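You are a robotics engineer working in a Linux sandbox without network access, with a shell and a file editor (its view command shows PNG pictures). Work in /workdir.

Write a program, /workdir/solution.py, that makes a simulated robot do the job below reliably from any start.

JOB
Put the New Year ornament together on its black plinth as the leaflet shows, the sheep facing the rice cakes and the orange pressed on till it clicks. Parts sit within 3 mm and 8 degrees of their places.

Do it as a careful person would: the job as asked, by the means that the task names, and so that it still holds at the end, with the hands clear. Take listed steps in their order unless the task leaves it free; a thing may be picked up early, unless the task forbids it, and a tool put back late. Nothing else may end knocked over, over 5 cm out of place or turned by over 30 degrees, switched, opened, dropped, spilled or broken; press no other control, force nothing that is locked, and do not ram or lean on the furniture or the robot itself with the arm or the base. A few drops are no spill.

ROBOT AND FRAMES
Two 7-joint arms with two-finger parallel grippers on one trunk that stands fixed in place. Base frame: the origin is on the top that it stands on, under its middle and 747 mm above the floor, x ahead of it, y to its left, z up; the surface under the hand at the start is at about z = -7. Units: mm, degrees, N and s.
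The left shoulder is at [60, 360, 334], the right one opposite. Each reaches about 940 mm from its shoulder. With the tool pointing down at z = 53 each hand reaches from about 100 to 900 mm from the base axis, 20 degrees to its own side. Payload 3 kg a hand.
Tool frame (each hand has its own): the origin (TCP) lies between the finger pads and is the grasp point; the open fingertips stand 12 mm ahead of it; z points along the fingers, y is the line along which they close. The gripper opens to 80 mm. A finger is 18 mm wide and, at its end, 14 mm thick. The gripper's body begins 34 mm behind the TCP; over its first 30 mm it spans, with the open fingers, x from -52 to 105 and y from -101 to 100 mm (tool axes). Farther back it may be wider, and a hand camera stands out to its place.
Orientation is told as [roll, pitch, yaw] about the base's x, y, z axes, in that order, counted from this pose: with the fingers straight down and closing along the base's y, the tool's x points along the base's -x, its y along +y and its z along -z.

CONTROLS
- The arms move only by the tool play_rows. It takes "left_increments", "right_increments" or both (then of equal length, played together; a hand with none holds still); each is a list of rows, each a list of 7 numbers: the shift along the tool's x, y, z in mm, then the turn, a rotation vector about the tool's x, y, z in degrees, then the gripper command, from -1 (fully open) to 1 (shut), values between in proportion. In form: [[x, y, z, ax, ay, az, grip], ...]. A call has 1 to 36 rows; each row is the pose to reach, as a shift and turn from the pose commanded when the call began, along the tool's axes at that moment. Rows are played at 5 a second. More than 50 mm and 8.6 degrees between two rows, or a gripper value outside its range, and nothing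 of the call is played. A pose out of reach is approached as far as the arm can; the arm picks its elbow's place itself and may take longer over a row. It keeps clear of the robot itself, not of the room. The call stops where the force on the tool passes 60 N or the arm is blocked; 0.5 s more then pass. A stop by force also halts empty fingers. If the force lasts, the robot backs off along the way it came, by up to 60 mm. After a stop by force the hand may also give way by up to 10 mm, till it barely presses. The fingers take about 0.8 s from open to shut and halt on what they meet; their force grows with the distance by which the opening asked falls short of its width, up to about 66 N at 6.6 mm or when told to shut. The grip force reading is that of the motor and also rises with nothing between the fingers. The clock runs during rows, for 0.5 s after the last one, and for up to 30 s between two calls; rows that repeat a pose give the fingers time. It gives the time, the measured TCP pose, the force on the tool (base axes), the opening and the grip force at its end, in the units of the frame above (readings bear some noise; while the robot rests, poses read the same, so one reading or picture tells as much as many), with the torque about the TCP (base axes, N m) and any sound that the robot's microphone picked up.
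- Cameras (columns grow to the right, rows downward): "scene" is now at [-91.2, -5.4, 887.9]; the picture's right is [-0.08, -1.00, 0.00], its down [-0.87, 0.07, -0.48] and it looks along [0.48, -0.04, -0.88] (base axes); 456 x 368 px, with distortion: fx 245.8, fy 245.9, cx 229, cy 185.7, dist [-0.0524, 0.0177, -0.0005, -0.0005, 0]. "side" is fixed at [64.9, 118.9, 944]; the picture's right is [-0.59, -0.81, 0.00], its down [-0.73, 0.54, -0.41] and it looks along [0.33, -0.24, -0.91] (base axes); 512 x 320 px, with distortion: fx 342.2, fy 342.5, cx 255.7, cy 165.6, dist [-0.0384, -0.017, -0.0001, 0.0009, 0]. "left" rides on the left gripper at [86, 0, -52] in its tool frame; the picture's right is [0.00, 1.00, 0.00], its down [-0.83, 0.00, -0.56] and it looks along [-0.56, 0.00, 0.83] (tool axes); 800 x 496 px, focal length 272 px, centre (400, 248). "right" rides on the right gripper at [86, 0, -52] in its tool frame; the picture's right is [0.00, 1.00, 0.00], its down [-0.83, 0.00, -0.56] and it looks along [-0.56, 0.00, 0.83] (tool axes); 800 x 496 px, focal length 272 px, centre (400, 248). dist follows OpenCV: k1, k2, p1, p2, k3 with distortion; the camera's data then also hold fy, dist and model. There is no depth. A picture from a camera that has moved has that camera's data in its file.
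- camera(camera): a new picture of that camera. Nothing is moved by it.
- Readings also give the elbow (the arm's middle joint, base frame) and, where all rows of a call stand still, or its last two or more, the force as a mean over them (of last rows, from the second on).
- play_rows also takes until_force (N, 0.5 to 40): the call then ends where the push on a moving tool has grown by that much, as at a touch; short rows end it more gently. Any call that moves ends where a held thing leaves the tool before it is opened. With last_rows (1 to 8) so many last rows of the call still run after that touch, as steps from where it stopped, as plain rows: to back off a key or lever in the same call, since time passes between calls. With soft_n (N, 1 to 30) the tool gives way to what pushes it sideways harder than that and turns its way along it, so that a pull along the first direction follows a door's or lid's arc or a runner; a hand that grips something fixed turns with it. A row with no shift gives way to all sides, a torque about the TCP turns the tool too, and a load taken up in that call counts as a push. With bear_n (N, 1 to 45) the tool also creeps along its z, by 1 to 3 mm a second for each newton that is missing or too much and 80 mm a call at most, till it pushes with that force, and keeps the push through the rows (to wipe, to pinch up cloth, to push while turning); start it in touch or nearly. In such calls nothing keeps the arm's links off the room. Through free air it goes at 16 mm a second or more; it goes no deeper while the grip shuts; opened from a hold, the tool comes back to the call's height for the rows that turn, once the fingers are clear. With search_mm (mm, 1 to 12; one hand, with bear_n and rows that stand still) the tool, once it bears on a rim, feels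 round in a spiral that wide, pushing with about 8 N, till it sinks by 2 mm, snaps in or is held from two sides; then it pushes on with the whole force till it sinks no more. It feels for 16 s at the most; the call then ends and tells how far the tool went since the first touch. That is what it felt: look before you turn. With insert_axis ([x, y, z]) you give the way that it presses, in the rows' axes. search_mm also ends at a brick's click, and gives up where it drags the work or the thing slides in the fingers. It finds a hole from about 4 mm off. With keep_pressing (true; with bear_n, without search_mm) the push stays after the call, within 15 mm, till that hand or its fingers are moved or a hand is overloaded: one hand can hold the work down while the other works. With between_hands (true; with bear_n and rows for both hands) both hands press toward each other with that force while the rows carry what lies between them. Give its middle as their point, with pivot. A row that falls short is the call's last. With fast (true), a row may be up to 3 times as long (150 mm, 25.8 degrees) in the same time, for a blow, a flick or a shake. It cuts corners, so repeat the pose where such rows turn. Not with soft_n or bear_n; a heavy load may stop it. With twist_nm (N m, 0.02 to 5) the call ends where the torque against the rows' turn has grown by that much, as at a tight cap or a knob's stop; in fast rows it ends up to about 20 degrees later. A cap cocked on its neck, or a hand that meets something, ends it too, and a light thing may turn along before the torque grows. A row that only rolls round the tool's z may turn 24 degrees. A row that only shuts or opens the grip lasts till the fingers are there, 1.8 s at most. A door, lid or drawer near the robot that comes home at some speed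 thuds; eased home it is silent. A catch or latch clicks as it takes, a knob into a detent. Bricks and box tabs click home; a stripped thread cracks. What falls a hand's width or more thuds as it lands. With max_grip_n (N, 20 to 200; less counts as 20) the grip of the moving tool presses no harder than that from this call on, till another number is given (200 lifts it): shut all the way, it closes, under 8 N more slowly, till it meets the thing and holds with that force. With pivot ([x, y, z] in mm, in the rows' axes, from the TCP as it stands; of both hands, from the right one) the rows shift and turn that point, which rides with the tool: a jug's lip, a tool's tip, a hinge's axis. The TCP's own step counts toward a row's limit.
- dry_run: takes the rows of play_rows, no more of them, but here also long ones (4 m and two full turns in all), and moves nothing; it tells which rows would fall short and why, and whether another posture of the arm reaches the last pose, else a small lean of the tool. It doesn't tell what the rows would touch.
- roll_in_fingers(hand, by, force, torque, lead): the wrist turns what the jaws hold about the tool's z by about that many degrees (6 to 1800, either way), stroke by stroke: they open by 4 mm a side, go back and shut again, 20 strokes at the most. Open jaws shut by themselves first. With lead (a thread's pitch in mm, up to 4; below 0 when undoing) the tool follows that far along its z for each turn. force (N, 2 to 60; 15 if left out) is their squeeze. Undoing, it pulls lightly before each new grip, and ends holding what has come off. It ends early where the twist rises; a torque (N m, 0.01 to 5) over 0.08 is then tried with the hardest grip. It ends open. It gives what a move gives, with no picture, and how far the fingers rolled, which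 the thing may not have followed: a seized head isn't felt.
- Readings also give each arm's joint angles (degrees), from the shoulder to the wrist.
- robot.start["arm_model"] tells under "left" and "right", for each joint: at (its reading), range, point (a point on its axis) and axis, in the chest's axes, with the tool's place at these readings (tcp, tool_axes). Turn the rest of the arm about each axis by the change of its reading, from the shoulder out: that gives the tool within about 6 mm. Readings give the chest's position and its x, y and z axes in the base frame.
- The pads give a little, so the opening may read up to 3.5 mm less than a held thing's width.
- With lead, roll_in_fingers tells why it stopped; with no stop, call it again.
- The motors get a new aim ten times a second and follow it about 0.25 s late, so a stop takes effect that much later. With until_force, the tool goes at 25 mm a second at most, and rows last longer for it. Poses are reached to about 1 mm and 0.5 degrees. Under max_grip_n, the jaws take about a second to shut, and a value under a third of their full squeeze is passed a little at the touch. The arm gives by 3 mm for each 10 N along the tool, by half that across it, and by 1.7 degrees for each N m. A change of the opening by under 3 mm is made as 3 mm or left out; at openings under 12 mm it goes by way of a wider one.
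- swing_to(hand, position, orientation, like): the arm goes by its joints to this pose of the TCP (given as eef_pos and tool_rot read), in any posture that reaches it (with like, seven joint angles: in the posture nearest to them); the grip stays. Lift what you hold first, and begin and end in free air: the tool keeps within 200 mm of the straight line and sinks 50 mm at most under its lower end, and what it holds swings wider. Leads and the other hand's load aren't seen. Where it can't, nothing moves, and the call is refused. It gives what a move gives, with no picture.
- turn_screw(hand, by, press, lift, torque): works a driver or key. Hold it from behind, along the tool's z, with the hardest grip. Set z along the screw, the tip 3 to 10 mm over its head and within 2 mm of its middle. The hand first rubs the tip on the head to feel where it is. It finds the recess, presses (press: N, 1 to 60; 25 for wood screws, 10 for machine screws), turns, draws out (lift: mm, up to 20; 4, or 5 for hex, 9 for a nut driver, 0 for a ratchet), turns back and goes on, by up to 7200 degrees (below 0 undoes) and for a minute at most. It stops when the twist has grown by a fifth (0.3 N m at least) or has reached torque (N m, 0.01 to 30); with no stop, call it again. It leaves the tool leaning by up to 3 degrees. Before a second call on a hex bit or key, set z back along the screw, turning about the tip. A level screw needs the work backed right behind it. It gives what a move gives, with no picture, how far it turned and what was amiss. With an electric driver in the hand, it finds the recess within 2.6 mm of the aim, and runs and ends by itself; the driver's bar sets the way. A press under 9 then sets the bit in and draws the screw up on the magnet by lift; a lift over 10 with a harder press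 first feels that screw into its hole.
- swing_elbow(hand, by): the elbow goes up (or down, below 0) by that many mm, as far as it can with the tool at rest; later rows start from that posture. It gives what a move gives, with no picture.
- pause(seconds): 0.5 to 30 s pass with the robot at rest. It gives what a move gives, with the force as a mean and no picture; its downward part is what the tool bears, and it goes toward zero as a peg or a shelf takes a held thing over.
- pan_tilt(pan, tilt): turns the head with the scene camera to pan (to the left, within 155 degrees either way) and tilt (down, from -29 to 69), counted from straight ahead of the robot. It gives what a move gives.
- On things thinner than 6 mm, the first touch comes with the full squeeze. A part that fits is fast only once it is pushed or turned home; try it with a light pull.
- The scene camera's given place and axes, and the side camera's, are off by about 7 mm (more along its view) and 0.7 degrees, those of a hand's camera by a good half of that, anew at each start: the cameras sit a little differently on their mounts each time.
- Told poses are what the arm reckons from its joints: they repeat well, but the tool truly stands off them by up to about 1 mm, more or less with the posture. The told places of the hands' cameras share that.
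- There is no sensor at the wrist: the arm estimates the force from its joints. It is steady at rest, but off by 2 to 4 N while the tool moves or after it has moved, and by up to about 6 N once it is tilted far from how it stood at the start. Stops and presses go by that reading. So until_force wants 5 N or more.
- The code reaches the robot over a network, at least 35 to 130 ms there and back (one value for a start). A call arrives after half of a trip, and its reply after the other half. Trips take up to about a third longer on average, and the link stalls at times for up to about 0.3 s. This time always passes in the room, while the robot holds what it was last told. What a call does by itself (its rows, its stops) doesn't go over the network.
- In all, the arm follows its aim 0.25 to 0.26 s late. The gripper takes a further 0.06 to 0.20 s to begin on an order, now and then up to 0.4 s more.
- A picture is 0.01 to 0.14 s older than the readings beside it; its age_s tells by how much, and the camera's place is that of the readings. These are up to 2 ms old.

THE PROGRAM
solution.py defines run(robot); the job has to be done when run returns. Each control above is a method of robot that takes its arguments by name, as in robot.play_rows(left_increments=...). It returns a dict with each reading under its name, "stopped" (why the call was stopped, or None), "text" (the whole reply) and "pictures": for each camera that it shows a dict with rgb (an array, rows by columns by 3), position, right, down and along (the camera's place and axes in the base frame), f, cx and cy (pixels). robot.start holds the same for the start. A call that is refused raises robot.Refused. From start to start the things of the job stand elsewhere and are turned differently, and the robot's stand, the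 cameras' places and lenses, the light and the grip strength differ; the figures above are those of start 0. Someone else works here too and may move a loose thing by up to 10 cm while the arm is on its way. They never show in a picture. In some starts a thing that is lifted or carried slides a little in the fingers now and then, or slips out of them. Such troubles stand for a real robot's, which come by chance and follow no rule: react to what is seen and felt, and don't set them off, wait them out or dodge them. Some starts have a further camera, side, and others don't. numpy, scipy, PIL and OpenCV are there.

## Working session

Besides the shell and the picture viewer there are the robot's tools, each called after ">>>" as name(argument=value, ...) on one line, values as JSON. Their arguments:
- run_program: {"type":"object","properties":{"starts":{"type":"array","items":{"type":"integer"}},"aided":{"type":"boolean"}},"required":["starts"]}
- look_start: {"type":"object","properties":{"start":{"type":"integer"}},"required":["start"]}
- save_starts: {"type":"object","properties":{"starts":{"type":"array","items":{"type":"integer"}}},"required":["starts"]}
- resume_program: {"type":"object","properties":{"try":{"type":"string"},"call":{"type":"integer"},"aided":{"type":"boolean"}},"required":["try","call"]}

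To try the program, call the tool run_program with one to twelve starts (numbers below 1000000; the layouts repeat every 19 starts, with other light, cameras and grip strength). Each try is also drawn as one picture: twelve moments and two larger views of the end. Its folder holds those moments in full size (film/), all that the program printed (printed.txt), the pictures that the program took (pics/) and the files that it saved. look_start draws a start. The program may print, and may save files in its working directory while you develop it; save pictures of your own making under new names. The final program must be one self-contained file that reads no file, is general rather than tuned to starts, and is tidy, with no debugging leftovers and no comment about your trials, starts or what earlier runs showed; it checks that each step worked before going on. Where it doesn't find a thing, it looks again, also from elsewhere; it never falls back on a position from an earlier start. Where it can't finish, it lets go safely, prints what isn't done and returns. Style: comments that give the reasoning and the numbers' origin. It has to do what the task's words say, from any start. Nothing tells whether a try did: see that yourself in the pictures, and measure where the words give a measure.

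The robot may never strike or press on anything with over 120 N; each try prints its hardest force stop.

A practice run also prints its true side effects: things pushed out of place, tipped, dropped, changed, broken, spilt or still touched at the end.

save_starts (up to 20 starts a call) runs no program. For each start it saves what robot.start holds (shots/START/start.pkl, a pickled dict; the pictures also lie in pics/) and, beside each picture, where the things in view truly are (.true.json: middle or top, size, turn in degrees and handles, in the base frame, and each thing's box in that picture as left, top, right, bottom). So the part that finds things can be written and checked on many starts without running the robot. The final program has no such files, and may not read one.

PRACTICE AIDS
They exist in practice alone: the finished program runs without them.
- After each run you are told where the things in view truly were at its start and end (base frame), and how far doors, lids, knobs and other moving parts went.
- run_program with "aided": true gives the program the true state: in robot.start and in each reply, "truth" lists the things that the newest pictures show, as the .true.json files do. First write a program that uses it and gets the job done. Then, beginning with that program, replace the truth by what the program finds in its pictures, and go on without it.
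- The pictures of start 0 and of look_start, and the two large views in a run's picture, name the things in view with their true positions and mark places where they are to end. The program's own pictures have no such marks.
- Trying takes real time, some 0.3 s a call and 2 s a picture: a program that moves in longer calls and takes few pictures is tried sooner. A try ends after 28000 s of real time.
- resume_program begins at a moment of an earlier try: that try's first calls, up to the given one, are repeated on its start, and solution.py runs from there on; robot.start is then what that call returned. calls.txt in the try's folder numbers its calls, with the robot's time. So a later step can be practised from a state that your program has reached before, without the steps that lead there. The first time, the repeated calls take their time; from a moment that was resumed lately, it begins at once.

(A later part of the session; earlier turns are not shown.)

```bash
cd /workdir; cat src/60_job.py
```

```text
# ---------------------------------------------------------------- the job

HIGH = 365.0  # a swing that begins this high stays over the leaflet
BLIND = 185.0  # and at this height the hand is over any part, seen or not
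PARKED = 90.0  # the bearing, to its own side, of an arm that waits
ENTERED = 3.5  # a part that is this far below a socket's rim is past its chamfer
TRIES = 12  # looks, detours and tries for one step


class Job:
    def __init__(self, robot):
        self.robot, self.scene = robot, Scene()
        self.arms = [Arm(robot, side) for side in SIDE]
        self.busy = None  # the arm that is over the table
        self.tried = []  # the hands' poses at the grips that were tried in this step
        self.unsure = False  # whether something has gone wrong since the last look round
        self.clicked = False

    # ---- getting about

    def rise(self, arm):
        """Take the hand up from among the things, and upright if there is room for that."""
        if arm.pose[2, 3] > HIGH - 10:
            return
        planner, (x, y, _) = Planner(self.scene, leeway=1.5), arm.pose[:3, 3] - arm.shoulder
        bearing, out = np.clip(np.degrees(np.arctan2(y, x)), -50, 50), np.clip(np.hypot(x, y), 380, 560)
        above = raised(arm.pose, HIGH - arm.pose[2, 3])
        spot = (*(arm.shoulder + carry(spin(bearing), (out, 0, 0)))[:2], HIGH)
        goals = [tool_pose(spot, unfold(above)[3] + turn) for turn in (0, 45, -45)] + [frame(spot - above[:3, 3]) @ above]
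        for goal in goals:
            way = planner.route(arm, arm.joints, arm.pose, goal, arm.gap, arm.held)
            if way and arm.gets_along(way[0]):
                return arm.travel(*way[0])
        # Hemmed in: straight up as far as the robot lets it, and once it is over everything, away from the robot.
        arm.play(line(arm.pose, above))
        if BLIND < arm.pose[2, 3] < HIGH - 10:
            arm.play(line(arm.pose, frame((330 - arm.pose[0, 3], -arm.pose[1, 3] / 2, 0)) @ arm.pose))
            arm.play(line(arm.pose, raised(arm.pose, HIGH - arm.pose[2, 3])))

    def park(self):
        if self.busy:
            self.rise(self.busy)
            self.busy.swing(self.busy.posture(PARKED * SIDE[self.busy.side]))
            self.busy = None

    def employ(self, arm, joints):
        """Bring that arm over the table, with the other out of its way."""
        self.rise(arm) if self.busy is arm else self.park()
        self.busy = arm
        arm.swing(joints)

    def approach(self, arm, legs):
        """Follow a route, making sure before the way down that nothing there has been moved."""
        arm.travel(*legs[:2])
        for thing in self.recheck([arm.look()]):
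            raise Trouble(f'the {thing.name} has been moved')
        arm.travel(legs[2])

    # ---- looking

    def look_at(self, arm, target, distance, yaw=0.0, pitch=34.0):
        """A picture of the target, or None where the arm can't get there. At this pitch the camera looks straight down."""
        pose = spin(yaw) @ frame(turn=(0, pitch, 0)) @ DOWN
        pose[:3, 3] = np.array((*target[:2], self.scene.table + 20)) - pose[:3, :3] @ (CAMERA + distance * SIGHT)
        planner = Planner(self.scene)
        way = self.busy is arm and planner.route(arm, arm.joints, arm.pose, pose, OPEN, arm.held, BLIND)
        if not way and not arm.held:
            self.employ(arm, arm.posture(-10 * SIDE[arm.side]))
            way = planner.route(arm, arm.joints, arm.pose, pose, OPEN, None, BLIND)
        if way and arm.gets_along(way[0]):
            arm.travel(way[0][0])
            arm.opening = arm.opening if arm.held else OPEN
            arm.travel(*way[0][1:])
            return arm.look()

    def sweep(self, arm, places, distance):
        """Pictures from over these places, which are told for the left arm and mirrored for the right."""
        views = [self.look_at(arm, (x, y * SIDE[arm.side]), distance) for x, y in places]
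        return [view for view in views if view]

    def handiest(self, place):
        return min(self.arms, key=lambda arm: stretch_cost(arm, tool_pose((*place[:2], 200))) - 0.3 * (arm is self.busy))

    def calibrate(self, arm, views):
        """Measure the plinth from several sides, which also gives the kit's size, the table's height and how
        this hand's camera sits. Gives the pictures and the plinth, with the kit's size in its pose."""
        scene = self.scene
        score, plinth = scene.find('plinth', scene.chart(views, ((340, 0), (240, 340)), 4))
        scene.plinth = plinth
        for turn, pitch, distance in (0, 34, 270), (-85, 0, 230), (0, 0, 230), (85, 0, 230):
            views = views + [self.look_at(arm, plinth.middle, distance, turn - 45 * SIDE[arm.side], pitch)]
        views = [view for view in views if view]
        plinth = Thing('plinth', Shape(MODELS['plinth']), plinth.pose @ np.diag([scene.scale] * 3 + [1]))
        slack, tries = (10, 10, 6, 0.1, 0.1, 5), []
        for depth in 0, -6, 6:  # the camera's place along its view is the least sure
            arm.mount_error = frame((0, 0, depth))
            rough = fit(plinth, views[:-3], slack, (8, 6, 4, 3, 2, 2), calibrate=0.02)
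            fine = fit(rough, views, slack, (14, 10, 7, 5, 3, 2, 2, 1.5), calibrate=0.02)
            tries.append((min(support(fine, [view])[0] for view in views[-4:]), fine, arm.mount_error))
            if tries[-1][0] > 0.4:
                break
        score, plinth, arm.mount_error = max(tries, key=lambda t: t[0])
        if score < DOUBTED or len(views) < 4:
            raise Trouble('the plinth is not where it was first seen')
        return views, plinth

    def survey(self):
        """Find the leaflet, the plinth and the parts."""
        scene, measured, overview = self.scene, [], []
        for arm in self.arms:
            arm.move(raised(arm.pose, max(0, HIGH - arm.pose[2, 3])))
        for arm in self.arms:
            arm.swing(arm.posture(PARKED * SIDE[arm.side]))
        for arm in self.arms:
            for attempt in range(4):
                arm.mount_error = np.eye(4)
                views = self.sweep(arm, [(370 - 30 * attempt, 200), (370 - 30 * attempt, -30)], 400)
                scene.leaflet = scene.leaflet or scene.find('leaflet', scene.chart(views, ((450, 0), (350, 450)), 6), (-150, -30))[1]
                try:
                    measured.append(self.calibrate(arm, views))
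                    break
                except Trouble:
                    if attempt == 3:
                        raise
            overview += self.sweep(arm, [(340, 30), (400, 200), (400, 380)], 300)
        # Both hands have to agree on the kit's size and on the table.
        scene.resize(np.mean([norm(plinth.pose[:3, 0]) for _, plinth in measured]))
        scene.table = np.mean([plinth.pose[2, 3] for _, plinth in measured])
        for views, plinth in measured:
            plinth = Thing('plinth', scene.shapes['plinth'], frame((*plinth.pose[:2, 3], scene.table)) @ spin(heading(plinth.pose)))
            pose = fit(plinth, views, (3, 3, 0.01, 0.1, 0.1, 2), (3, 2, 1.5), pivot=frame(plinth.pose[:3, 3]), calibrate=1e-6).pose
            scene.plinth = plinth.at(frame((*pose[:2, 3], scene.table)) @ spin(heading(pose)))
        scene.leaflet = scene.settle(scene.grounded(scene.leaflet), overview, [])[1]
        scene.find_missing(overview)
        if scene.missing():
            self.search_table(0)

    def search_table(self, attempt):
        """Look all over the table for missing parts, from other places at each attempt."""
        places = [(x + 25 * (attempt % 3), y + 40 * (attempt % 4)) for x, y in ((260, -20), (400, 0), (440, 180), (400, 380))]
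        views = [view for arm in sorted(self.arms, key=lambda arm: arm is not self.busy) for view in self.sweep(arm, places, 280)]
        self.recheck(views)
        self.scene.find_missing(views)

    def look_round(self):
        """After a mishap: see what has changed round the hand, and find again what is missing there."""
        scene, arm = self.scene, self.busy or self.arms[0]
        near = arm.pose[:2, 3]
        attitude = (unfold(arm.pose)[3], 10) if arm.held else (0, 34)  # what is held isn't swung about
        arm = arm if arm.held else self.handiest(near)
        views = [self.look_at(arm, near + shift, 300, *attitude) for shift in ((0, 60), (0, -60), (-50, 0))]
        views = [view for view in views if view]
        self.recheck(views)
        if views and not arm.held:
            scene.find_missing(views, (near, (230, 230)))
        self.unsure = bool(arm.held) and len(scene.missing()) > 1  # that has to wait till the hand is empty

    def recheck(self, views):
        """Follow the plinth if it has been moved, and forget what the pictures show to be gone from its place."""
        scene, gone = self.scene, []
        for thing in [scene.plinth] + scene.trays + scene.loose:
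            others = scene.others(thing)
            seeing = [view for view in views if view.shows(view.project(thing.middle), 15) and norm(view.pose[:3, 3] - thing.middle) < 400]
            score, shown = support(thing, seeing, others)
            if shown > 60 and score < DOUBTED and scene.settle(thing, seeing, others, 4)[0] < DOUBTED:
                gone.append(thing)
        if scene.plinth in gone:
            score, plinth = scene.find('plinth', scene.chart(views, (scene.plinth.middle[:2], (240, 240)), 4))
            if score > FOUND:
                scene.move_plinth(plinth.pose)
        scene.trays = [tray for tray in scene.trays if tray not in gone]
        scene.loose = [part for part in scene.loose if part not in gone]
        return gone

    def watch_held(self, arm, view, felt=None):
        """Measure how the part sits in the fingers; it may have slid down between the pads, or turned there.
        Among many guesses one may fit by chance, so a slide has to fit clearly better, unless it was felt too."""
        others, view.held = self.scene.others(), []
        down = -arm.pose[2, :3] * (1, 0, 1)

        def fitted(ways, turns, slack, reach):
            guesses = [arm.held.at(arm.pose @ frame(down * way, (0, turn, 0)) @ arm.taken) for way in ways for turn in turns]
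            return best_fit(guesses, [view], slack, reach, others, arm.pose)

        score, seen = fitted([0], [0], (0.8, 0.7, 0.7, 0.7, 1, 1.5), 5)
        slides = [(0.02 if felt else 0.1, fitted([felt] if felt else (3, 6, 10, 15), [0], (1, 0.7, 2, 0.7, 1.5, 1.5), 6))]
        if score < SURE:
            slides.append((0.15, fitted((0, 5, 11), (-10, 10, -22, 22), (3, 0.7, 3, 1, 6, 2), 8)))
        for gain, (slid_score, slid) in slides:
            if slid_score > max(score + gain, FOUND):
                score, seen, arm.taken = slid_score, slid, inv(arm.pose) @ slid.pose
        arm.held, view.held = seen.at(inv(arm.pose) @ seen.pose), [seen]
        return score

    def watch_plinth(self, view, step):
        """Measure the plinth, which is light and may have been nudged. The fit may tilt it a little to take up
        the camera's errors, so it is levelled again about the place where the step's part enters."""
        scene = self.scene
        score, plinth = scene.pin_down(scene.grounded(scene.plinth), [view], scene.others(scene.plinth), 8)
        if score > FOUND:
            entry = (step.seat + step.depth * UP) * scene.scale
            scene.move_plinth(frame(carry(plinth.pose, entry)) @ spin(heading(plinth.pose)) @ frame(-entry))
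        return score

    def sits(self, step, view):
        """Whether the picture shows that step's part well within the job's 3 mm and 8 degrees of its seat."""
        scene, part = self.scene, self.scene.placed[step]
        self.watch_plinth(view, step)
        guesses = [part.at(part.pose @ frame(turn=(lean, 0, 0))) for lean in ((0, -3, 3) if step.name in RACKS else [0])]
        score, seen = best_fit(guesses, [view], (0.7, 0.7, 2, 3, 3, 6), 5, scene.others(part), part.pose)
        error = inv(part.pose) @ seen.pose
        turn = angle_between(error[:3, 2], UP) if step.name in ROUND else norm(turn_of(error))
        return score > FOUND and norm(error[:3, 3]) < 2.4 and turn < 6

    def front_view(self, turn):
        """A picture of the ornament, taken that many degrees round from its front."""
        plinth = self.scene.plinth
        return self.look_at(self.handiest(plinth.middle), plinth.middle, 250, heading(plinth.pose) + 90 + turn, 0)

    def verify(self, step, views):
        """Make sure that a part sits in its place, looking from other sides while that is in doubt.
        If it doesn't, it counts as loose again: on its socket's rim, or somewhere yet to be found."""
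        scene, views = self.scene, list(views)
        if any(self.sits(step, view) for view in views):
            return
        for view in filter(None, map(self.front_view, (0, 60, -60))):
            self.recheck([view])
            views.append(view)
            if self.sits(step, view):
                return
        part = scene.placed.pop(step)
        guesses = [part.at(part.pose @ frame((0, 0, height), turn)) for height in np.arange(0, step.depth + 4, 6)
                   for turn in ((0, 0, 0), (15, 0, 0), (-15, 0, 0), (0, 15, 0), (0, -15, 0))]
        score, seen = best_fit(guesses, views[-3:], (4, 4, 4, 8, 8, 12), 8, scene.others())
        if score > FOUND:
            scene.loose.append(seen)
        raise Trouble(f'the {step.name} does not sit in its place')

    # ---- handling

    def fetch(self, part, goals, depth):
        """Take a part in a grip that gets it to one of the goals; False if there is no such grip."""
        for pick in itertools.islice(Planner(self.scene, part).picks(self.arms, part, goals, depth, self.tried), 8):
            self.employ(pick.arm, pick.joints)
            if pick.arm.gets_along(pick.legs + pick.rest):
                self.tried.append((pick.arm, part.pose @ pick.grip.pose))
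                self.take(part, pick)
                return True
        return False

    def take(self, part, pick):
        """Grip a part and lift it."""
        scene, arm, grip = self.scene, pick.arm, pick.grip
        arm.opening = min(grip.width + SPARE, OPEN)
        self.approach(arm, pick.legs)
        scene.loose.remove(part)  # whatever goes wrong from here on, it has to be found anew
        score, seen = scene.pin_down(part, [arm.look()], scene.others(), 4)
        if score < FOUND or norm(seen.middle - part.middle) > 8:
            raise Trouble(f'the {part.name} is not where it was')
        tool = seen.pose @ grip.pose
        arm.move(backed(tool, 30), 20)
        if arm.feel(tool, step=3) < 3:
            arm.grip(0)
        if arm.opening or abs(arm.gap + 1.5 - grip.width) > 3.5:  # the pads give by up to 3 mm
            self.let_go(arm)
            raise Trouble(f'the fingers did not get round the {part.name}')
        # The pads centre the part and square it; what the hand is off in their plane remains.
        error = inv(arm.pose) @ tool
        arm.taken = frame(error[:3, 3] * (1, 0, 1), turn_of(error) * (0, 1, 0)) @ inv(grip.pose)
        arm.held, arm.width = part.at(arm.taken), arm.gap
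        arm.move(scene.lifted(arm.pose, part), 8)
        self.watch_held(arm, arm.look())

    def let_go(self, arm):
        arm.held = None
        arm.grip(arm.opening or arm.gap + 1 + RELEASE)
        arm.move(backed(arm.pose, HOVER), 15)

    def bring(self, arm, goals, depth):
        """Carry the held part to over one of the goals, by way of another posture if need be.
        Gives that goal, or None if there is no way in this grip."""
        planner, grip = Planner(self.scene, leeway=1.5), Grip(inv(arm.held.pose), arm.gap + 1, 0)
        options = planner.placings(arm, arm.held, grip, goals, depth)
        for joints in [None] + [joints for _, goal in options[:2] for joints in planner.postures(arm, goal @ grip.pose)]:
            if joints is not None:
                if not any(planner.carries(arm, joints, arm.model.forward(joints)[0], arm.held, grip, options, depth)):
                    continue
                self.employ(arm, joints)
            for goal, legs, rest in planner.carries(arm, arm.joints, arm.pose, arm.held, grip, options, depth):
                if arm.gets_along(legs + rest):
                    self.approach(arm, legs)
                    return goal

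    def aim(self, arm, step, goal):
        """Line the held part up just over its socket, with both in one picture so that the camera's errors
        cancel. Gives the goal as it is seen now, or None if the way has to be planned anew."""
        scene = self.scene
        offset, planned = inv(scene.seat(step)) @ goal, goal @ inv(arm.held.pose)
        for height in 6, 2:
            view = arm.look()
            self.watch_held(arm, view)
            if self.watch_plinth(view, step) < DOUBTED:
                raise Trouble('the plinth is not where it was')
            goal = scene.seat(step) @ offset
            tool = goal @ inv(arm.held.pose)
            way, turn = apart(tool, planned)
            if way > 8 or turn > 4:
                return None
            arm.place(raised(tool, step.depth * scene.scale + height))
        return goal

    def lower(self, arm, goal, depth, width):
        """Let the held part down into a socket that deep, searching that wide if it meets the rim; True if it went in."""
        def short():
            return (arm.pose @ arm.held.pose - goal)[2, 3]

        arm.feel(raised(goal @ inv(arm.held.pose), -3))
        if short() > 2.5:  # it may have slid down in the fingers by that much, and be at the bottom
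            self.watch_held(arm, arm.look(), short())
        if short() > depth - ENTERED:
            arm.search(width)
        if 2 < short() < depth - ENTERED:  # it is in, but rubs
            arm.feel(raised(arm.pose, -short() - 3), 18)
        return short() < (4 if arm.held.name in RACKS else depth - ENTERED)  # a board that is barely in would topple

    def press(self, arm):
        """Push till the orange clicks, which takes up to 42 N; the stop comes some 8 N late."""
        for force in 22, 40:
            if not arm.clicked:
                arm.feel(raised(arm.pose, -20), force)

    def press_from_above(self, arm, step):
        """An orange that slid in the fingers before it clicked is pushed on with the shut fingertips."""
        arm.grip(0)
        tip = (np.clip(-40 * arm.pose[2, 0], -9, 9), 0, 12)  # their lowest edge
        top = raised(self.scene.seat(step), self.scene.shapes[step.name].corners[:, 2].max())[:3, 3]
        tool = frame(top - carry(arm.pose, tip)) @ arm.pose
        arm.move(raised(tool, 30), 15)
        arm.feel(raised(tool, -3))
        self.press(arm)
        arm.move(raised(tool, HOVER), 15)

    def insert(self, arm, step):
        """Put the held part into its socket or on the peg and let go; or set it down if that fails in this grip."""
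        scene, depth = self.scene, step.depth * self.scene.scale
        arm.clicked = False
        for attempt in range(4):
            goal = self.bring(arm, scene.goals(step), depth)
            if goal is None:
                break
            goal = self.aim(arm, step, goal)
            if goal is not None and self.lower(arm, goal, depth, 3 + attempt):
                if step.name == 'orange':
                    self.press(arm)
                scene.placed[step] = arm.held.at(scene.seat(step))
                self.let_go(arm)
                self.verify(step, [arm.look()]) if step.name != 'orange' or arm.clicked else self.press_from_above(arm, step)
                self.clicked |= step.name == 'orange' and arm.clicked
                return
        self.put_down(arm, scene.seat(step))

    def put_down(self, arm, seat, goals=None):
        """Set the held part down on a tray, at one of the goals or else in any way that this grip allows."""
        scene, depth = self.scene, RACK_DEPTH * self.scene.scale
        for goals in [goals] if goals else Planner(scene).waypoints(arm.held.at(arm.pose @ arm.held.pose), seat):
            goal = self.bring(arm, goals, depth)
            if goal is not None:
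                self.watch_held(arm, arm.look())
                arm.place(raised(goal @ inv(arm.held.pose), depth + 3))
                if self.lower(arm, goal, depth, 4):
                    scene.loose.append(arm.held.at(goal))
                    return self.let_go(arm)
        raise Trouble(f'there is no place to set the {arm.held.name} down')

    # ---- the steps

    def advance(self, step, attempt):
        """Do the next thing that a step needs: find its part, make it fit to be taken, or put it in."""
        scene, arm, seat = self.scene, self.busy, self.scene.seat(step)
        if arm and arm.held:
            return self.insert(arm, step) if arm.held.name == step.name else self.put_down(arm, seat)
        parts = [part for part in scene.loose if part.name == step.name]
        for part in parts:
            if self.fetch(part, scene.goals(step), step.depth * scene.scale):
                return self.insert(self.busy, step)
        for part in parts:
            for other, goals in Planner(scene, part).detours(self.arms, part, step):
                if self.fetch(other, goals, RACK_DEPTH * scene.scale):
                    return self.put_down(self.busy, seat, goals)
        scene.loose = [part for part in scene.loose if part not in parts]  # they may have been seen wrongly
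        self.search_table(attempt)

    def do(self, step):
        """One step of the leaflet, taken up again from how things are after any mishap."""
        self.tried = []
        for attempt in range(TRIES):
            try:
                if self.unsure:
                    self.look_round()
                self.advance(step, attempt)
            except (Trouble, self.robot.Refused) as trouble:
                print(f'{step.name}: {trouble}')
                self.unsure = True
            if step in self.scene.placed:
                return
        raise Trouble(f'the {step.name} could not be put in its place')

    def inspect(self):
        """See that no later step has upset an earlier one. The clicked orange holds the cakes."""
        views = [view for view in map(self.front_view, (35, -35)) if view]
        self.recheck(views)
        for step in STEPS:
            if step.name not in ROUND:
                try:
                    self.verify(step, views)
                except Trouble as trouble:
                    print(trouble)
                    self.unsure = True

    def assemble(self):
        self.survey()
        for _ in range(3):
            for step in STEPS:
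                if step not in self.scene.placed:
                    self.do(step)
            self.inspect()
            if len(self.scene.placed) == len(STEPS):
                return

    def finish(self):
        """Leave with empty hands, clear of the work."""
        arm = self.busy
        try:
            if arm and arm.held:
                self.put_down(arm, self.scene.plinth.pose)
        except Trouble:
            if arm.held:
                arm.feel(raised(arm.pose, self.scene.table - arm.pose[2, 3]))
                self.let_go(arm)
        self.park()


def run(robot):
    job = Job(robot)
    for stage in job.assemble, job.finish:
        try:
            stage()
        except (Trouble, robot.Refused) as trouble:
            print('Stopped:', trouble)
    left = [step.name for step in STEPS if step not in job.scene.placed]
    if left:
        print('Not in place:', ', '.join(left))
    elif not job.clicked:
        print('All parts are in place, but the orange was not heard to click.')
    else:
        print('The ornament is together.')
```

```bash
cd /workdir; cat dev/tr.sh; dev/tr.sh 011_start3 'do orange' 40 | tail -28; cat dev/trace.py; cat dev/lib.py; cat dev/ed.py
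```

```text
#!/bin/bash
# tr.sh RUN 'from-regex' N [skip] : compact trace
grep -v "fit fitted\|look_at\|= feel\|recheck.*-> () \|= fetch.*True\|< aim\|> aim\|watch_plinth\|> verify\|fit sits" /workdir/runs/$1/trace.txt | sed -n "/$2/,\$p" | sed -E "s/hand would fall short: row [0-9, ]+/ /; s/hand out of reach, approached as far as the arm can: row [0-9, ]+/ OOR /; s/the force on the tool changed by as much as w/TOUCH/; s/\{'until_force': ([0-9.]+)\}/uf\1/; s/ +/ /g; s/\. / /g; s/-0 /0 /g; s/; another posture.*//" | cut -c1-${W:-200} | tail -n +${4:-1} | head -$3
 264 57 < lower -> True 
 264 57 > press left
 265 57 play l 11 [ 0 0 20 0 0 0 1.] uf22 | pos [259.1, -50.0, 98.5] F [1.2, -0.7, 1.3] gap 27.0 36.9 | TOUCH ['heard: snap']
 266 57 play l 2 [0 0 0 0 0 0 0.1] {} | pos [259.0, -49.9, 99.5] F [-0.3, -0.3, 0.8] gap 38.0 0.0 | 
 268 58 = sits orange view61 -> True 
 268 58 > do sign
 273 59 > take sign[326.7 199 -2.2 0 -0.2 -85.1] Pick(right [ 66 -30 0 137 0 73 -29.] grip[ -1.4 0 56.2 180 0 -15 0 ] w5.8)
 277 59 settle sign (view63) 0.82 [ 0.6 -0.25 0.12 0.02 -0.01 -0.22]
 279 59 play r 10 [ 0 -0.4 29.6 0.2 0.3 -0.2 0.5] uf8.0 | pos [327.1, 200.3, 54.5] F [-0.1, -1.1, 0.7] gap 19.6 0.1 | 
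 280 59 play r 2 [ 0 0 0 0 0 0 1.] {} | pos [327.1, 200.3, 54.5] F [-0.1, -1.1, 1.0] gap 5.8 36.7 | 
 282 59 = watch_held right view64 -> 0.81 [ -2.18 0.06 56.23 179.94 -0.26 -14.74 0 ]
 282 59 > insert right sign
 287 59 = bring right ((0, [311.4 9.7 12.5 29.7 0 0 0 ])) -> [311.4 9.7 12.5 29.7 0 0 0 ] 
 288 59 = watch_held right view66 -> 0.78 [ -1.77 0.06 56.2 -179.99 -0.26 -15.01 0 ]
 292 59 = watch_held right view67 -> 0.77 [ -1.64 0.04 56.24 -179.98 -0.36 -15.29 0 ]
 295 60 > lower right [310.6 9.9 12 29.8 0 0 0 ] 11.53 3
 296 60 play r 9 [-4.4 -0.1 15.7 -0.2 0 0 1 ] uf8.0 | pos [311.8, 10.8, 68.2] F [0.1, -0.8, 1.6] gap 5.8 37.2 | TOUCH 
 296 60 < lower -> True 
 297 60 play r 2 [ 0 0 0 0 0 0 0.6] {} | pos [311.8, 10.8, 68.2] F [0.3, -0.6, 1.1] gap 16.7 0.0 | 
 299 60 = sits sign view68 -> True 
 299 60 > do sheep
 304 67 dry left (row 18: the arm would meet the other arm; short by 15.0 mm and 7.0 degrees
 307 68 dry right (row 22: joint 4, 7 at its end (1 is at the shoulder); short by 7.0 mm and 66.0 degrees
 310 68 dry left (row 15: the arm would meet the other arm; short by 4.0 mm and 2.0 degrees
 313 70 dry right (row 21: joint 2, 4, 7 at its end (1 is at the shoulder); short by 9.0 mm and 65.0 degrees
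 316 70 dry left (row 15: the arm would meet the other arm; short by 6.0 mm and 3.0 degrees
 319 73 dry right (row 22: joint 4, 7 at its end (1 is at the shoulder); short by 7.0 mm and 66.0 degrees
 322 73 dry left (row 18: the arm would meet the other arm; short by 15.0 mm and 7.0 degrees


# ================= development tracing (not part of the final program)
import pickle, time, traceback, os
np.set_printoptions(precision=2, suppress=True, linewidth=200)
_log = open('trace.txt', 'w'); _views = []; _truth = [None]; os.makedirs('views', exist_ok=True); _n = [0]; _t0 = time.process_time(); _depth = [0]
def _p(*a): print('%4d %4.0f' % (_n[0], time.process_time() - _t0), '  ' * _depth[0], *a, file=_log, flush=True)
def _vec(M): return np.r_[M[:3, 3], turn_of(M)]
def _show(x):
    if isinstance(x, Thing): return '%s%s' % (x.name, _vec(x.pose).round(1))
    if isinstance(x, Arm): return x.side
    if isinstance(x, View): return 'view%d' % x.n
    if isinstance(x, Pick): return 'Pick(%s %s grip%s w%.1f)' % (x.arm.side, x.joints.round(), unfold(x.grip.pose).round(1), x.grip.width)
    if isinstance(x, Step): return x.name
    if isinstance(x, np.ndarray): return str((unfold(x) if x.shape == (4, 4) else x).round(1))
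    if isinstance(x, (list, tuple)): return '[%d]' % len(x) if len(x) > 5 else '(' + ', '.join(map(_show, x)) + ')'
    if isinstance(x, (float, np.floating)): return '%.2f' % x
    return str(x)[:60] if not isinstance(x, Map) else 'map'
def _wrap(cls, name, enter=False, after=None):
    f = getattr(cls, name, None)
    if f is None: return
    def g(self, *a, **k):
        if enter: _p('>', name, *map(_show, a))
        _depth[0] += enter
        try: r = f(self, *a, **k)
        except Trouble as e:
            _p('!', name, e); raise
        finally: _depth[0] -= enter
        if not enter or r is not None or after: _p('<' if enter else '=', name, *([] if enter else map(_show, a[:2])), '->', _show(r), after(self, *a) if after else '')
        return r
    setattr(cls, name, g)
class _Robot:
    def __init__(s, r): s.r = r; s.start = r.start; s.Refused = r.Refused
    def __getattr__(s, name):
        def g(**k):
            o = getattr(s.r, name)(**k); _n[0] += 1
            if name == 'camera': _truth[0] = o.get('truth')
            opts = {a: b for a, b in k.items() if 'increments' not in a and a != 'insert_axis'}
            if name == 'play_rows':
                side = 'left' if 'left_increments' in k else 'right'; rows = k[side + '_increments']
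                extra = [l for l in o['text'].split('\n') if l and not l.startswith(('time_s', 'left_', 'right_', 'chest', 'head', 'left joints', 'right joints', 'stopped'))]
                if opts or o['stopped'] or len(rows) <= 2 and not np.any(np.round(rows[-1][:6], 3)) or extra:
                    _p('play', side[0], len(rows), np.round(rows[-1], 1), opts, '| pos', o[side + '_eef_pos'], 'F', o[side + '_force'], 'gap', o[side + '_finger_gap'], o[side + '_grip_force'], '|', (o['stopped'] or '').split('): ')[-1][:45], extra or '')
            elif name == 'dry_run' and 'every row' not in o['text']: _p('dry', o['text'][:200])
            return o
        return g
_init = View.__init__
def _vinit(self, picture, arm):
    _init(self, picture, arm); self.n = len(_views)
    _views.append(dict(side=arm.side, pose=arm.pose.copy(), gap=arm.gap, call=_n[0], held=arm.held and (arm.held.name, arm.held.pose), state=_state(), truth=_truth[0], joints=arm.joints, pic={**picture, 'rgb': None}))
    open('views/%d.bin' % self.n, 'wb').write(cv2.imencode('.png', picture['rgb'])[1].tobytes())
View.__init__ = _vinit
_job = [None]
def _state():
    j = _job[0]; sc = j.scene; d = lambda t: t and (t.name, t.pose.copy())
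    return dict(table=sc.table, scale=sc.scale, leaflet=d(sc.leaflet), plinth=d(sc.plinth), trays=[*map(d, sc.trays)], loose=[*map(d, sc.loose)],
                placed=[*map(d, sc.placed.values())], steps=[STEPS.index(k) for k in sc.placed], mounts={a.side: a.mount_error.copy() for a in j.arms}, busy=j.busy and j.busy.side,
                held={a.side: (d(a.held), a.opening) for a in j.arms})
_jinit = Job.__init__
def _ji(self, robot): _jinit(self, robot); _job[0] = self
Job.__init__ = _ji
_wrap(Job, 'survey', True, lambda j: 'scale %.3f table %.1f ' % (j.scene.scale, j.scene.table) + ' '.join(_show(t) for t in j.scene.others()))
_wrap(Job, 'calibrate', True, lambda j, arm, v: _vec(arm.mount_error))
for _name in 'do', 'take', 'insert', 'search_table', 'look_round', 'press', 'press_from_above', 'put_down', 'lower', 'inspect', 'verify', 'aim', 'finish': _wrap(Job, _name, True)
_wrap(Job, 'recheck'); _wrap(Job, 'bring'); _wrap(Job, 'sits'); _wrap(Job, 'look_at')
_wrap(Job, 'watch_held', after=lambda j, arm, *a: arm.held and unfold(inv(arm.held.pose)))
_wrap(Job, 'watch_plinth', after=lambda j, *a: _show(j.scene.plinth))
_wrap(Scene, 'find'); _wrap(Job, 'fetch'); _wrap(Arm, 'feel')
_settle = Scene.pin_down
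def _st(self, thing, views, others, *a, **k):
    r = _settle(self, thing, views, others, *a, **k)
    if sys._getframe(1).f_code.co_name in ('take', 'insert', 'find_missing', 'seated'): _p('settle', thing.name, _show(views), '%.2f' % r[0], _vec(inv(thing.pose) @ r[1].pose))
    return r
import sys
Scene.pin_down = _st
_bf = best_fit
def best_fit(guesses, views, *a, **k):
    r = _bf(guesses, views, *a, **k); who = sys._getframe(1).f_code.co_name
    if who in ('sits', 'verify', 'fitted'):
        g = guesses[0].pose; ref = views[0].tool if who == 'fitted' else g
        _p('  fit', who, r[1].name, len(guesses), '%.2f' % r[0], _vec(inv(ref) @ r[1].pose @ inv(ref @ views[0].arm.taken if who == 'fitted' else g) @ ref).round(1))
    return r
_run = run
def run(robot):
    try: (globals().get('dev_run') or _run)(_Robot(robot))
    except Exception: _p(traceback.format_exc()); print(traceback.format_exc()[-600:])
    finally: pickle.dump((_views, _job[0] and _state()), open('views.pkl', 'wb'))
import sys,glob,time,pickle; sys.path.insert(0,'/workdir/dev')
for _f in sorted(glob.glob('/workdir/src/*.py')): exec(compile(open(_f).read(),_f,'exec'))
np.set_printoptions(precision=2,suppress=True,linewidth=170)
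from types import SimpleNamespace as NS
class FakeArm:
    def __init__(s,side): s.side=side; s.mount_error=np.eye(4); s.held=None
def mkview(l,arm):
    arm.pose,arm.gap=l['pose'],l['gap']; v=View(l['pic'],arm); v.tag=l.get('tag'); return v
vec=lambda M:np.r_[M[:3,3],turn_of(M)]
def oldsets():
    CAL,PL,_=pickle.load(open('/workdir/dev/cal.pkl','rb')); out=[]
    FN={'screen':'goldscreen','bamboo':'bamboodecoration','large cake':'largecake','small cake':'smallcake','orange':'woodenorange','sign':'greetingsign','sheep':'claysheep'}
    for d,cal in CAL:
        log,truth=pickle.load(open(f'/workdir/{d}/log.pkl','rb')); arms={s:FakeArm(s) for s in SIDE}
        for s in SIDE: arms[s].mount_error=cal[s]@frame(turn=(-.5/272*57.3,0,0))
        pl=[p for p in PL if p[0]==d][0]
        things=[('plinth',pl[1])]+[(n,P) for n,f in FN.items() for dd,P,s in pickle.load(open(f'/workdir/dev/fit_{f}.pkl','rb'))[1] if dd==d]
        out.append(NS(d=d,views=[mkview(l,arms[l['side']]) for l in log[1:]],truth=truth,scale=pl[2],table=pl[1][2,3],things=things,arms=arms))
    return out
def draw(view,things,sc=3,pad=15,full=False,others=()):
    px=np.vstack([view.project(Edges(t,view,1,others,1.5).points) for t in things]+[view.project(things[0].middle)[None]])
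    lo=np.clip(px.min(0)-pad,0,(780,480)).astype(int); hi=np.maximum(px.max(0)+pad,lo+10).astype(int)
    if full: lo,hi=np.array([0,0]),np.array([800,496])
    im=view.rgb[lo[1]:hi[1],lo[0]:hi[0]]; im=np.clip(im*min(2,240/np.percentile(im,99)),0,255).astype('u1')
    im=cv2.resize(im,None,fx=sc,fy=sc,interpolation=cv2.INTER_CUBIC)
    for p in (px-lo+.5)*sc-.5: cv2.circle(im,tuple(np.round(p).astype(int).tolist()),0 if sc<5 else 1,(0,255,255),-1)
    return np.ascontiguousarray(im[::-1,::-1])
def sheet(ims,out,width=1600):
    rows=[];cur=[];w=0
    for im in ims:
        if cur and w+im.shape[1]>width: rows.append(cur);cur=[];w=0
        cur.append(im);w+=im.shape[1]
    rows.append(cur); W=max(sum(i.shape[1] for i in r) for r in rows)
    S=np.zeros((sum(max(i.shape[0] for i in r) for r in rows),W,3),'u1');y=0
    for r in rows:
        x=0
        for i in r: S[y:y+i.shape[0],x:x+i.shape[1]]=i;x+=i.shape[1]
        y+=max(i.shape[0] for i in r)
    cv2.imwrite(out,S[...,::-1])
TN={'gold screen':'screen','bamboo decoration':'bamboo','large rice cake':'large cake','small rice cake':'small cake','wooden orange':'orange','greeting sign':'sign','clay sheep':'sheep','ornament plinth':'plinth','ornament leaflet':'leaflet','rice cake board':'sign tray','gold screen board':'screen tray'}
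def truth_of(S):
    import json
    out={}
    for f in glob.glob(f'/workdir/shots/{S}/pics/*.true.json'):
        for t in json.load(open(f))['things']: out[(t['name'],tuple(t['centre']))]=t
    return list(out.values())
def true_scene(truth):
    sc=Scene(); pl=[t for t in truth if t['name']=='ornament plinth'][0]
    sc.table=pl['foot_top_z'][0]; sc.resize(pl['size'][0]/220)
    for t in truth:
        n=TN.get(t['name'])
        if not n: continue
        th=sc.new(n,(0,t['tilt'],0) if n=='orange' else (t['tilt'],0,0))
        P=spin(t['yaw'])@th.pose; P[:2,3]=0; m=carry(P,th.shape.middle) if n!='leaflet' else np.zeros(3)
        P[:2,3]=np.array(t['centre'][:2])-m[:2]; P[2,3]+=t['foot_top_z'][0]-sc.table if n!='leaflet' else 0
        if n=='leaflet': P[2,3]=sc.table
        th.pose=P
        if n=='plinth': sc.plinth=th
        elif n=='leaflet': sc.leaflet=th
        elif 'tray' in n: sc.trays.append(th)
        else: sc.loose.append(th)
    return sc
def scene_of(st):
    sc=Scene(); sc.table=st['table']; sc.resize(st['scale']); T=lambda d:d and Thing(d[0],sc.shapes[d[0]],d[1].copy())
    sc.leaflet,sc.plinth=T(st['leaflet']),T(st['plinth']); sc.trays,sc.loose,pl=[[*map(T,st[k])] for k in ('trays','loose','placed')]; sc.placed=dict(zip(st.get('steps') and [STEPS[k] for k in st['steps']] or STEPS,pl))
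    return sc
class Run:
    def __init__(s,d):
        s.d=d; s.recs,s.end=pickle.load(open(f'/workdir/runs/{d}/views.pkl','rb')); s.arms={k:FakeArm(k) for k in SIDE}
        for k in SIDE: s.arms[k].mount_error=s.end['mounts'][k]
    def view(s,n):
        r=s.recs[n]; v=mkview({**r,'pic':{**r['pic'],'rgb':cv2.imdecode(np.fromfile(f'/workdir/runs/{s.d}/views/{n}.bin','u1'),1)}},s.arms[r['side']]); v.n=n; return v
    def state(s,n): return s.recs[n]['state'] if n<len(s.recs) else s.end
    def scene(s,n): return scene_of(s.state(n))
    def held(s,n,sc,after=True):
        r=s.recs[n]; h=s.state(n+1)['held'][r['side']][0] if after else None
        h=h or r['held']
        return h and Thing(h[0],sc.shapes[h[0]],r['pose']@h[1])
def sub(f,a,b):
    f='/workdir/'+f; s=open(f).read(); assert s.count(a)==1,(f,a[:60],s.count(a)); open(f,'w').write(s.replace(a,b))
def between(f,a,b,new):
    f='/workdir/'+f; s=open(f).read(); i=s.index(a); j=s.index(b,i) if b else len(s); open(f,'w').write(s[:i]+new+s[j:])
GEO,KIT,ARM,VIS,SCE,PLA,JOB=['src/'+n+'.py' for n in '10_geometry 20_kit 30_arm 40_vision 45_scene 50_plan 60_job'.split()]
```

```bash
cd /workdir; for r in 011_start3 011_start6 010_start0; do dev/tr.sh $r 'do orange' 24 | grep -A6 '> lower' | head -7; done; cat dev/slides.py; export OMP_NUM_THREADS=1 OPENBLAS_NUM_THREADS=1; python dev/slides.py 011_start3 011_start4 011_start6 2>&1 | grep -i "bamboo\|orange" | head -40
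```

```text
 263 57 > lower left [ 259.5 -50.6 83.3 -165.3 0 0 0 ] 9.61 3
 264 57 play l 8 [ 0.3 0.1 15.3 -0.1 0 0.2 1 ] uf8.0 | pos [259.2, -50.4, 99.6] F [0.5, 0.9, 2.0] gap 27.0 36.9 | TOUCH 
 264 57 < lower -> True 
 264 57 > press left
 265 57 play l 11 [ 0 0 20 0 0 0 1.] uf22 | pos [259.1, -50.0, 98.5] F [1.2, -0.7, 1.3] gap 27.0 36.9 | TOUCH ['heard: snap']
 266 57 play l 2 [0 0 0 0 0 0 0.1] {} | pos [259.0, -49.9, 99.5] F [-0.3, -0.3, 0.8] gap 38.0 0.0 | 
 268 58 = sits orange view61 -> True 
 274 69 > lower right [261.8 -61.6 84.9 179.1 0 0 0 ] 9.44 3
 275 69 play r 8 [ 0.3 0.3 14.3 -0.3 0.2 -0.1 1 ] uf8.0 | pos [262.7, -61.6, 116.3] F [1.2, -1.2, -0.8] gap 26.6 30.3 | TOUCH 
 276 69 = watch_held right view63 -> 0.40 [ 1.23 -0.22 22.98 0.12 -0.13 -0.25 0 ]
 277 69 play r 2 [ 0 0 0 0 0 0 1.] {'bear_n': 10, 'search_mm': 3} | pos [265.5, -60.5, 105.6] F [1.6, -0.5, 1.6] gap 26.2 29.7 | it sank and bears again, or is held from two ['the right tool went sinc
 277 69 < lower -> True 
 277 69 > press right
 278 69 play r 2 [ 0 0 0 0 0 0 0.1] {} | pos [265.5, -60.5, 105.6] F [1.0, -0.9, 1.3] gap 37.1 0.0 | 
 250 80 > lower right [ 353.9 -109.5 96.8 97.6 -4.1 -0.5 0 ] 9.42 3
 251 80 play r 7 [-0.7 0 13.6 0 0.1 0 1 ] uf8.0 | pos [353.8, -109.6, 105.8] F [-0.6, 0.0, 1.9] gap 26.0 66.1 | TOUCH 
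 252 80 play r 2 [ 0 0 0 0 0 0 1.] {'bear_n': 10, 'search_mm': 3} | pos [354.2, -108.5, 98.1] F [-0.6, -0.4, 5.1] gap 26.0 65.9 | it sank and bears again, or is held from two ['the right tool went sin
 252 80 < lower -> True 
 252 80 > press right
 253 80 play r 11 [-1.3 0.1 20 0 0 0 1 ] uf22 | pos [353.9, -109.1, 96.7] F [-0.6, -0.2, 1.7] gap 26.0 66.1 | TOUCH ['heard: snap']
 254 80 play r 2 [ 0 0 0 0 0 0 0.1] {} | pos [355.2, -108.9, 96.4] F [-0.8, 1.1, 1.3] gap 36.9 0.1 | 
# true slides of held parts (aided runs) vs. the estimate
exec(open('/workdir/dev/lib.py').read())
for d in sys.argv[1:]:
    R=Run(d); ref=None
    for n,r in enumerate(R.recs):
        if not r['held']: ref=None; continue
        name=r['held'][0]; c=[t for t in r['truth'] or [] if TN.get(t['name'])==name]
        if not c: continue
        t=min(c,key=lambda t:norm(np.array(t['centre'])-r['pose'][:3,3])); loc=carry(inv(r['pose']),t['centre'])
        h=R.state(n+1)['held'][r['side']][0]; est=(h or r['held'])[1]
        if ref is None: ref=loc,est; last=0
        dt,de=loc-ref[0],vec(est@inv(ref[1]))
        if norm(dt)>2 or norm(de[:3])>2 or norm(de[3:])>2.5 or t['tilt']>2 and name!='sheep':
            print(d,n,name,'true',dt.round(1),'tilt',t['tilt'],'est',de.round(1) if h else '-', 'est tilt %.0f'%angle_between((r['pose']@est)[:3,2],UP))
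011_start4 30 bamboo true [0.1 2.  1. ] tilt 2 est - est tilt 0
011_start6 27 bamboo true [0. 0. 0.] tilt 3 est [ 0. -0.  0. -0. -0. -0.] est tilt 1
011_start6 55 orange true [0. 0. 0.] tilt 13 est [-0.  0. -0.  0. -0. -0.] est tilt 0
011_start6 56 orange true [-0.4 -0.1  0.8] tilt 13 est [-0.  0. -0.  0. -0. -0.] est tilt 0
011_start6 57 orange true [-0.   0.2  0.9] tilt 16 est [-0.  0. -0.  0. -0. -0.] est tilt 10
011_start6 58 orange true [-0.4  0.3  0.7] tilt 16 est [-0.  0. -0.  0. -0. -0.] est tilt 10
011_start6 59 orange true [ 0.2 -0.   0.7] tilt 16 est [-0.  0. -0.  0. -0. -0.] est tilt 10
011_start6 60 orange true [-0.4  0.4  0.7] tilt 13 est [-0.  0. -0.  0. -0. -0.] est tilt 0
011_start6 61 orange true [0.5 0.2 0.3] tilt 13 est [ 0.  -0.4  0.3 -0.   0.1 -0. ] est tilt 0
011_start6 62 orange true [ 0.1 -0.5  0.1] tilt 13 est [-0.1 -0.3  0.2  0.   0.1 -0.1] est tilt 0
011_start6 63 orange true [ 0.4  0.  -0.3] tilt 11 est - est tilt 0
```

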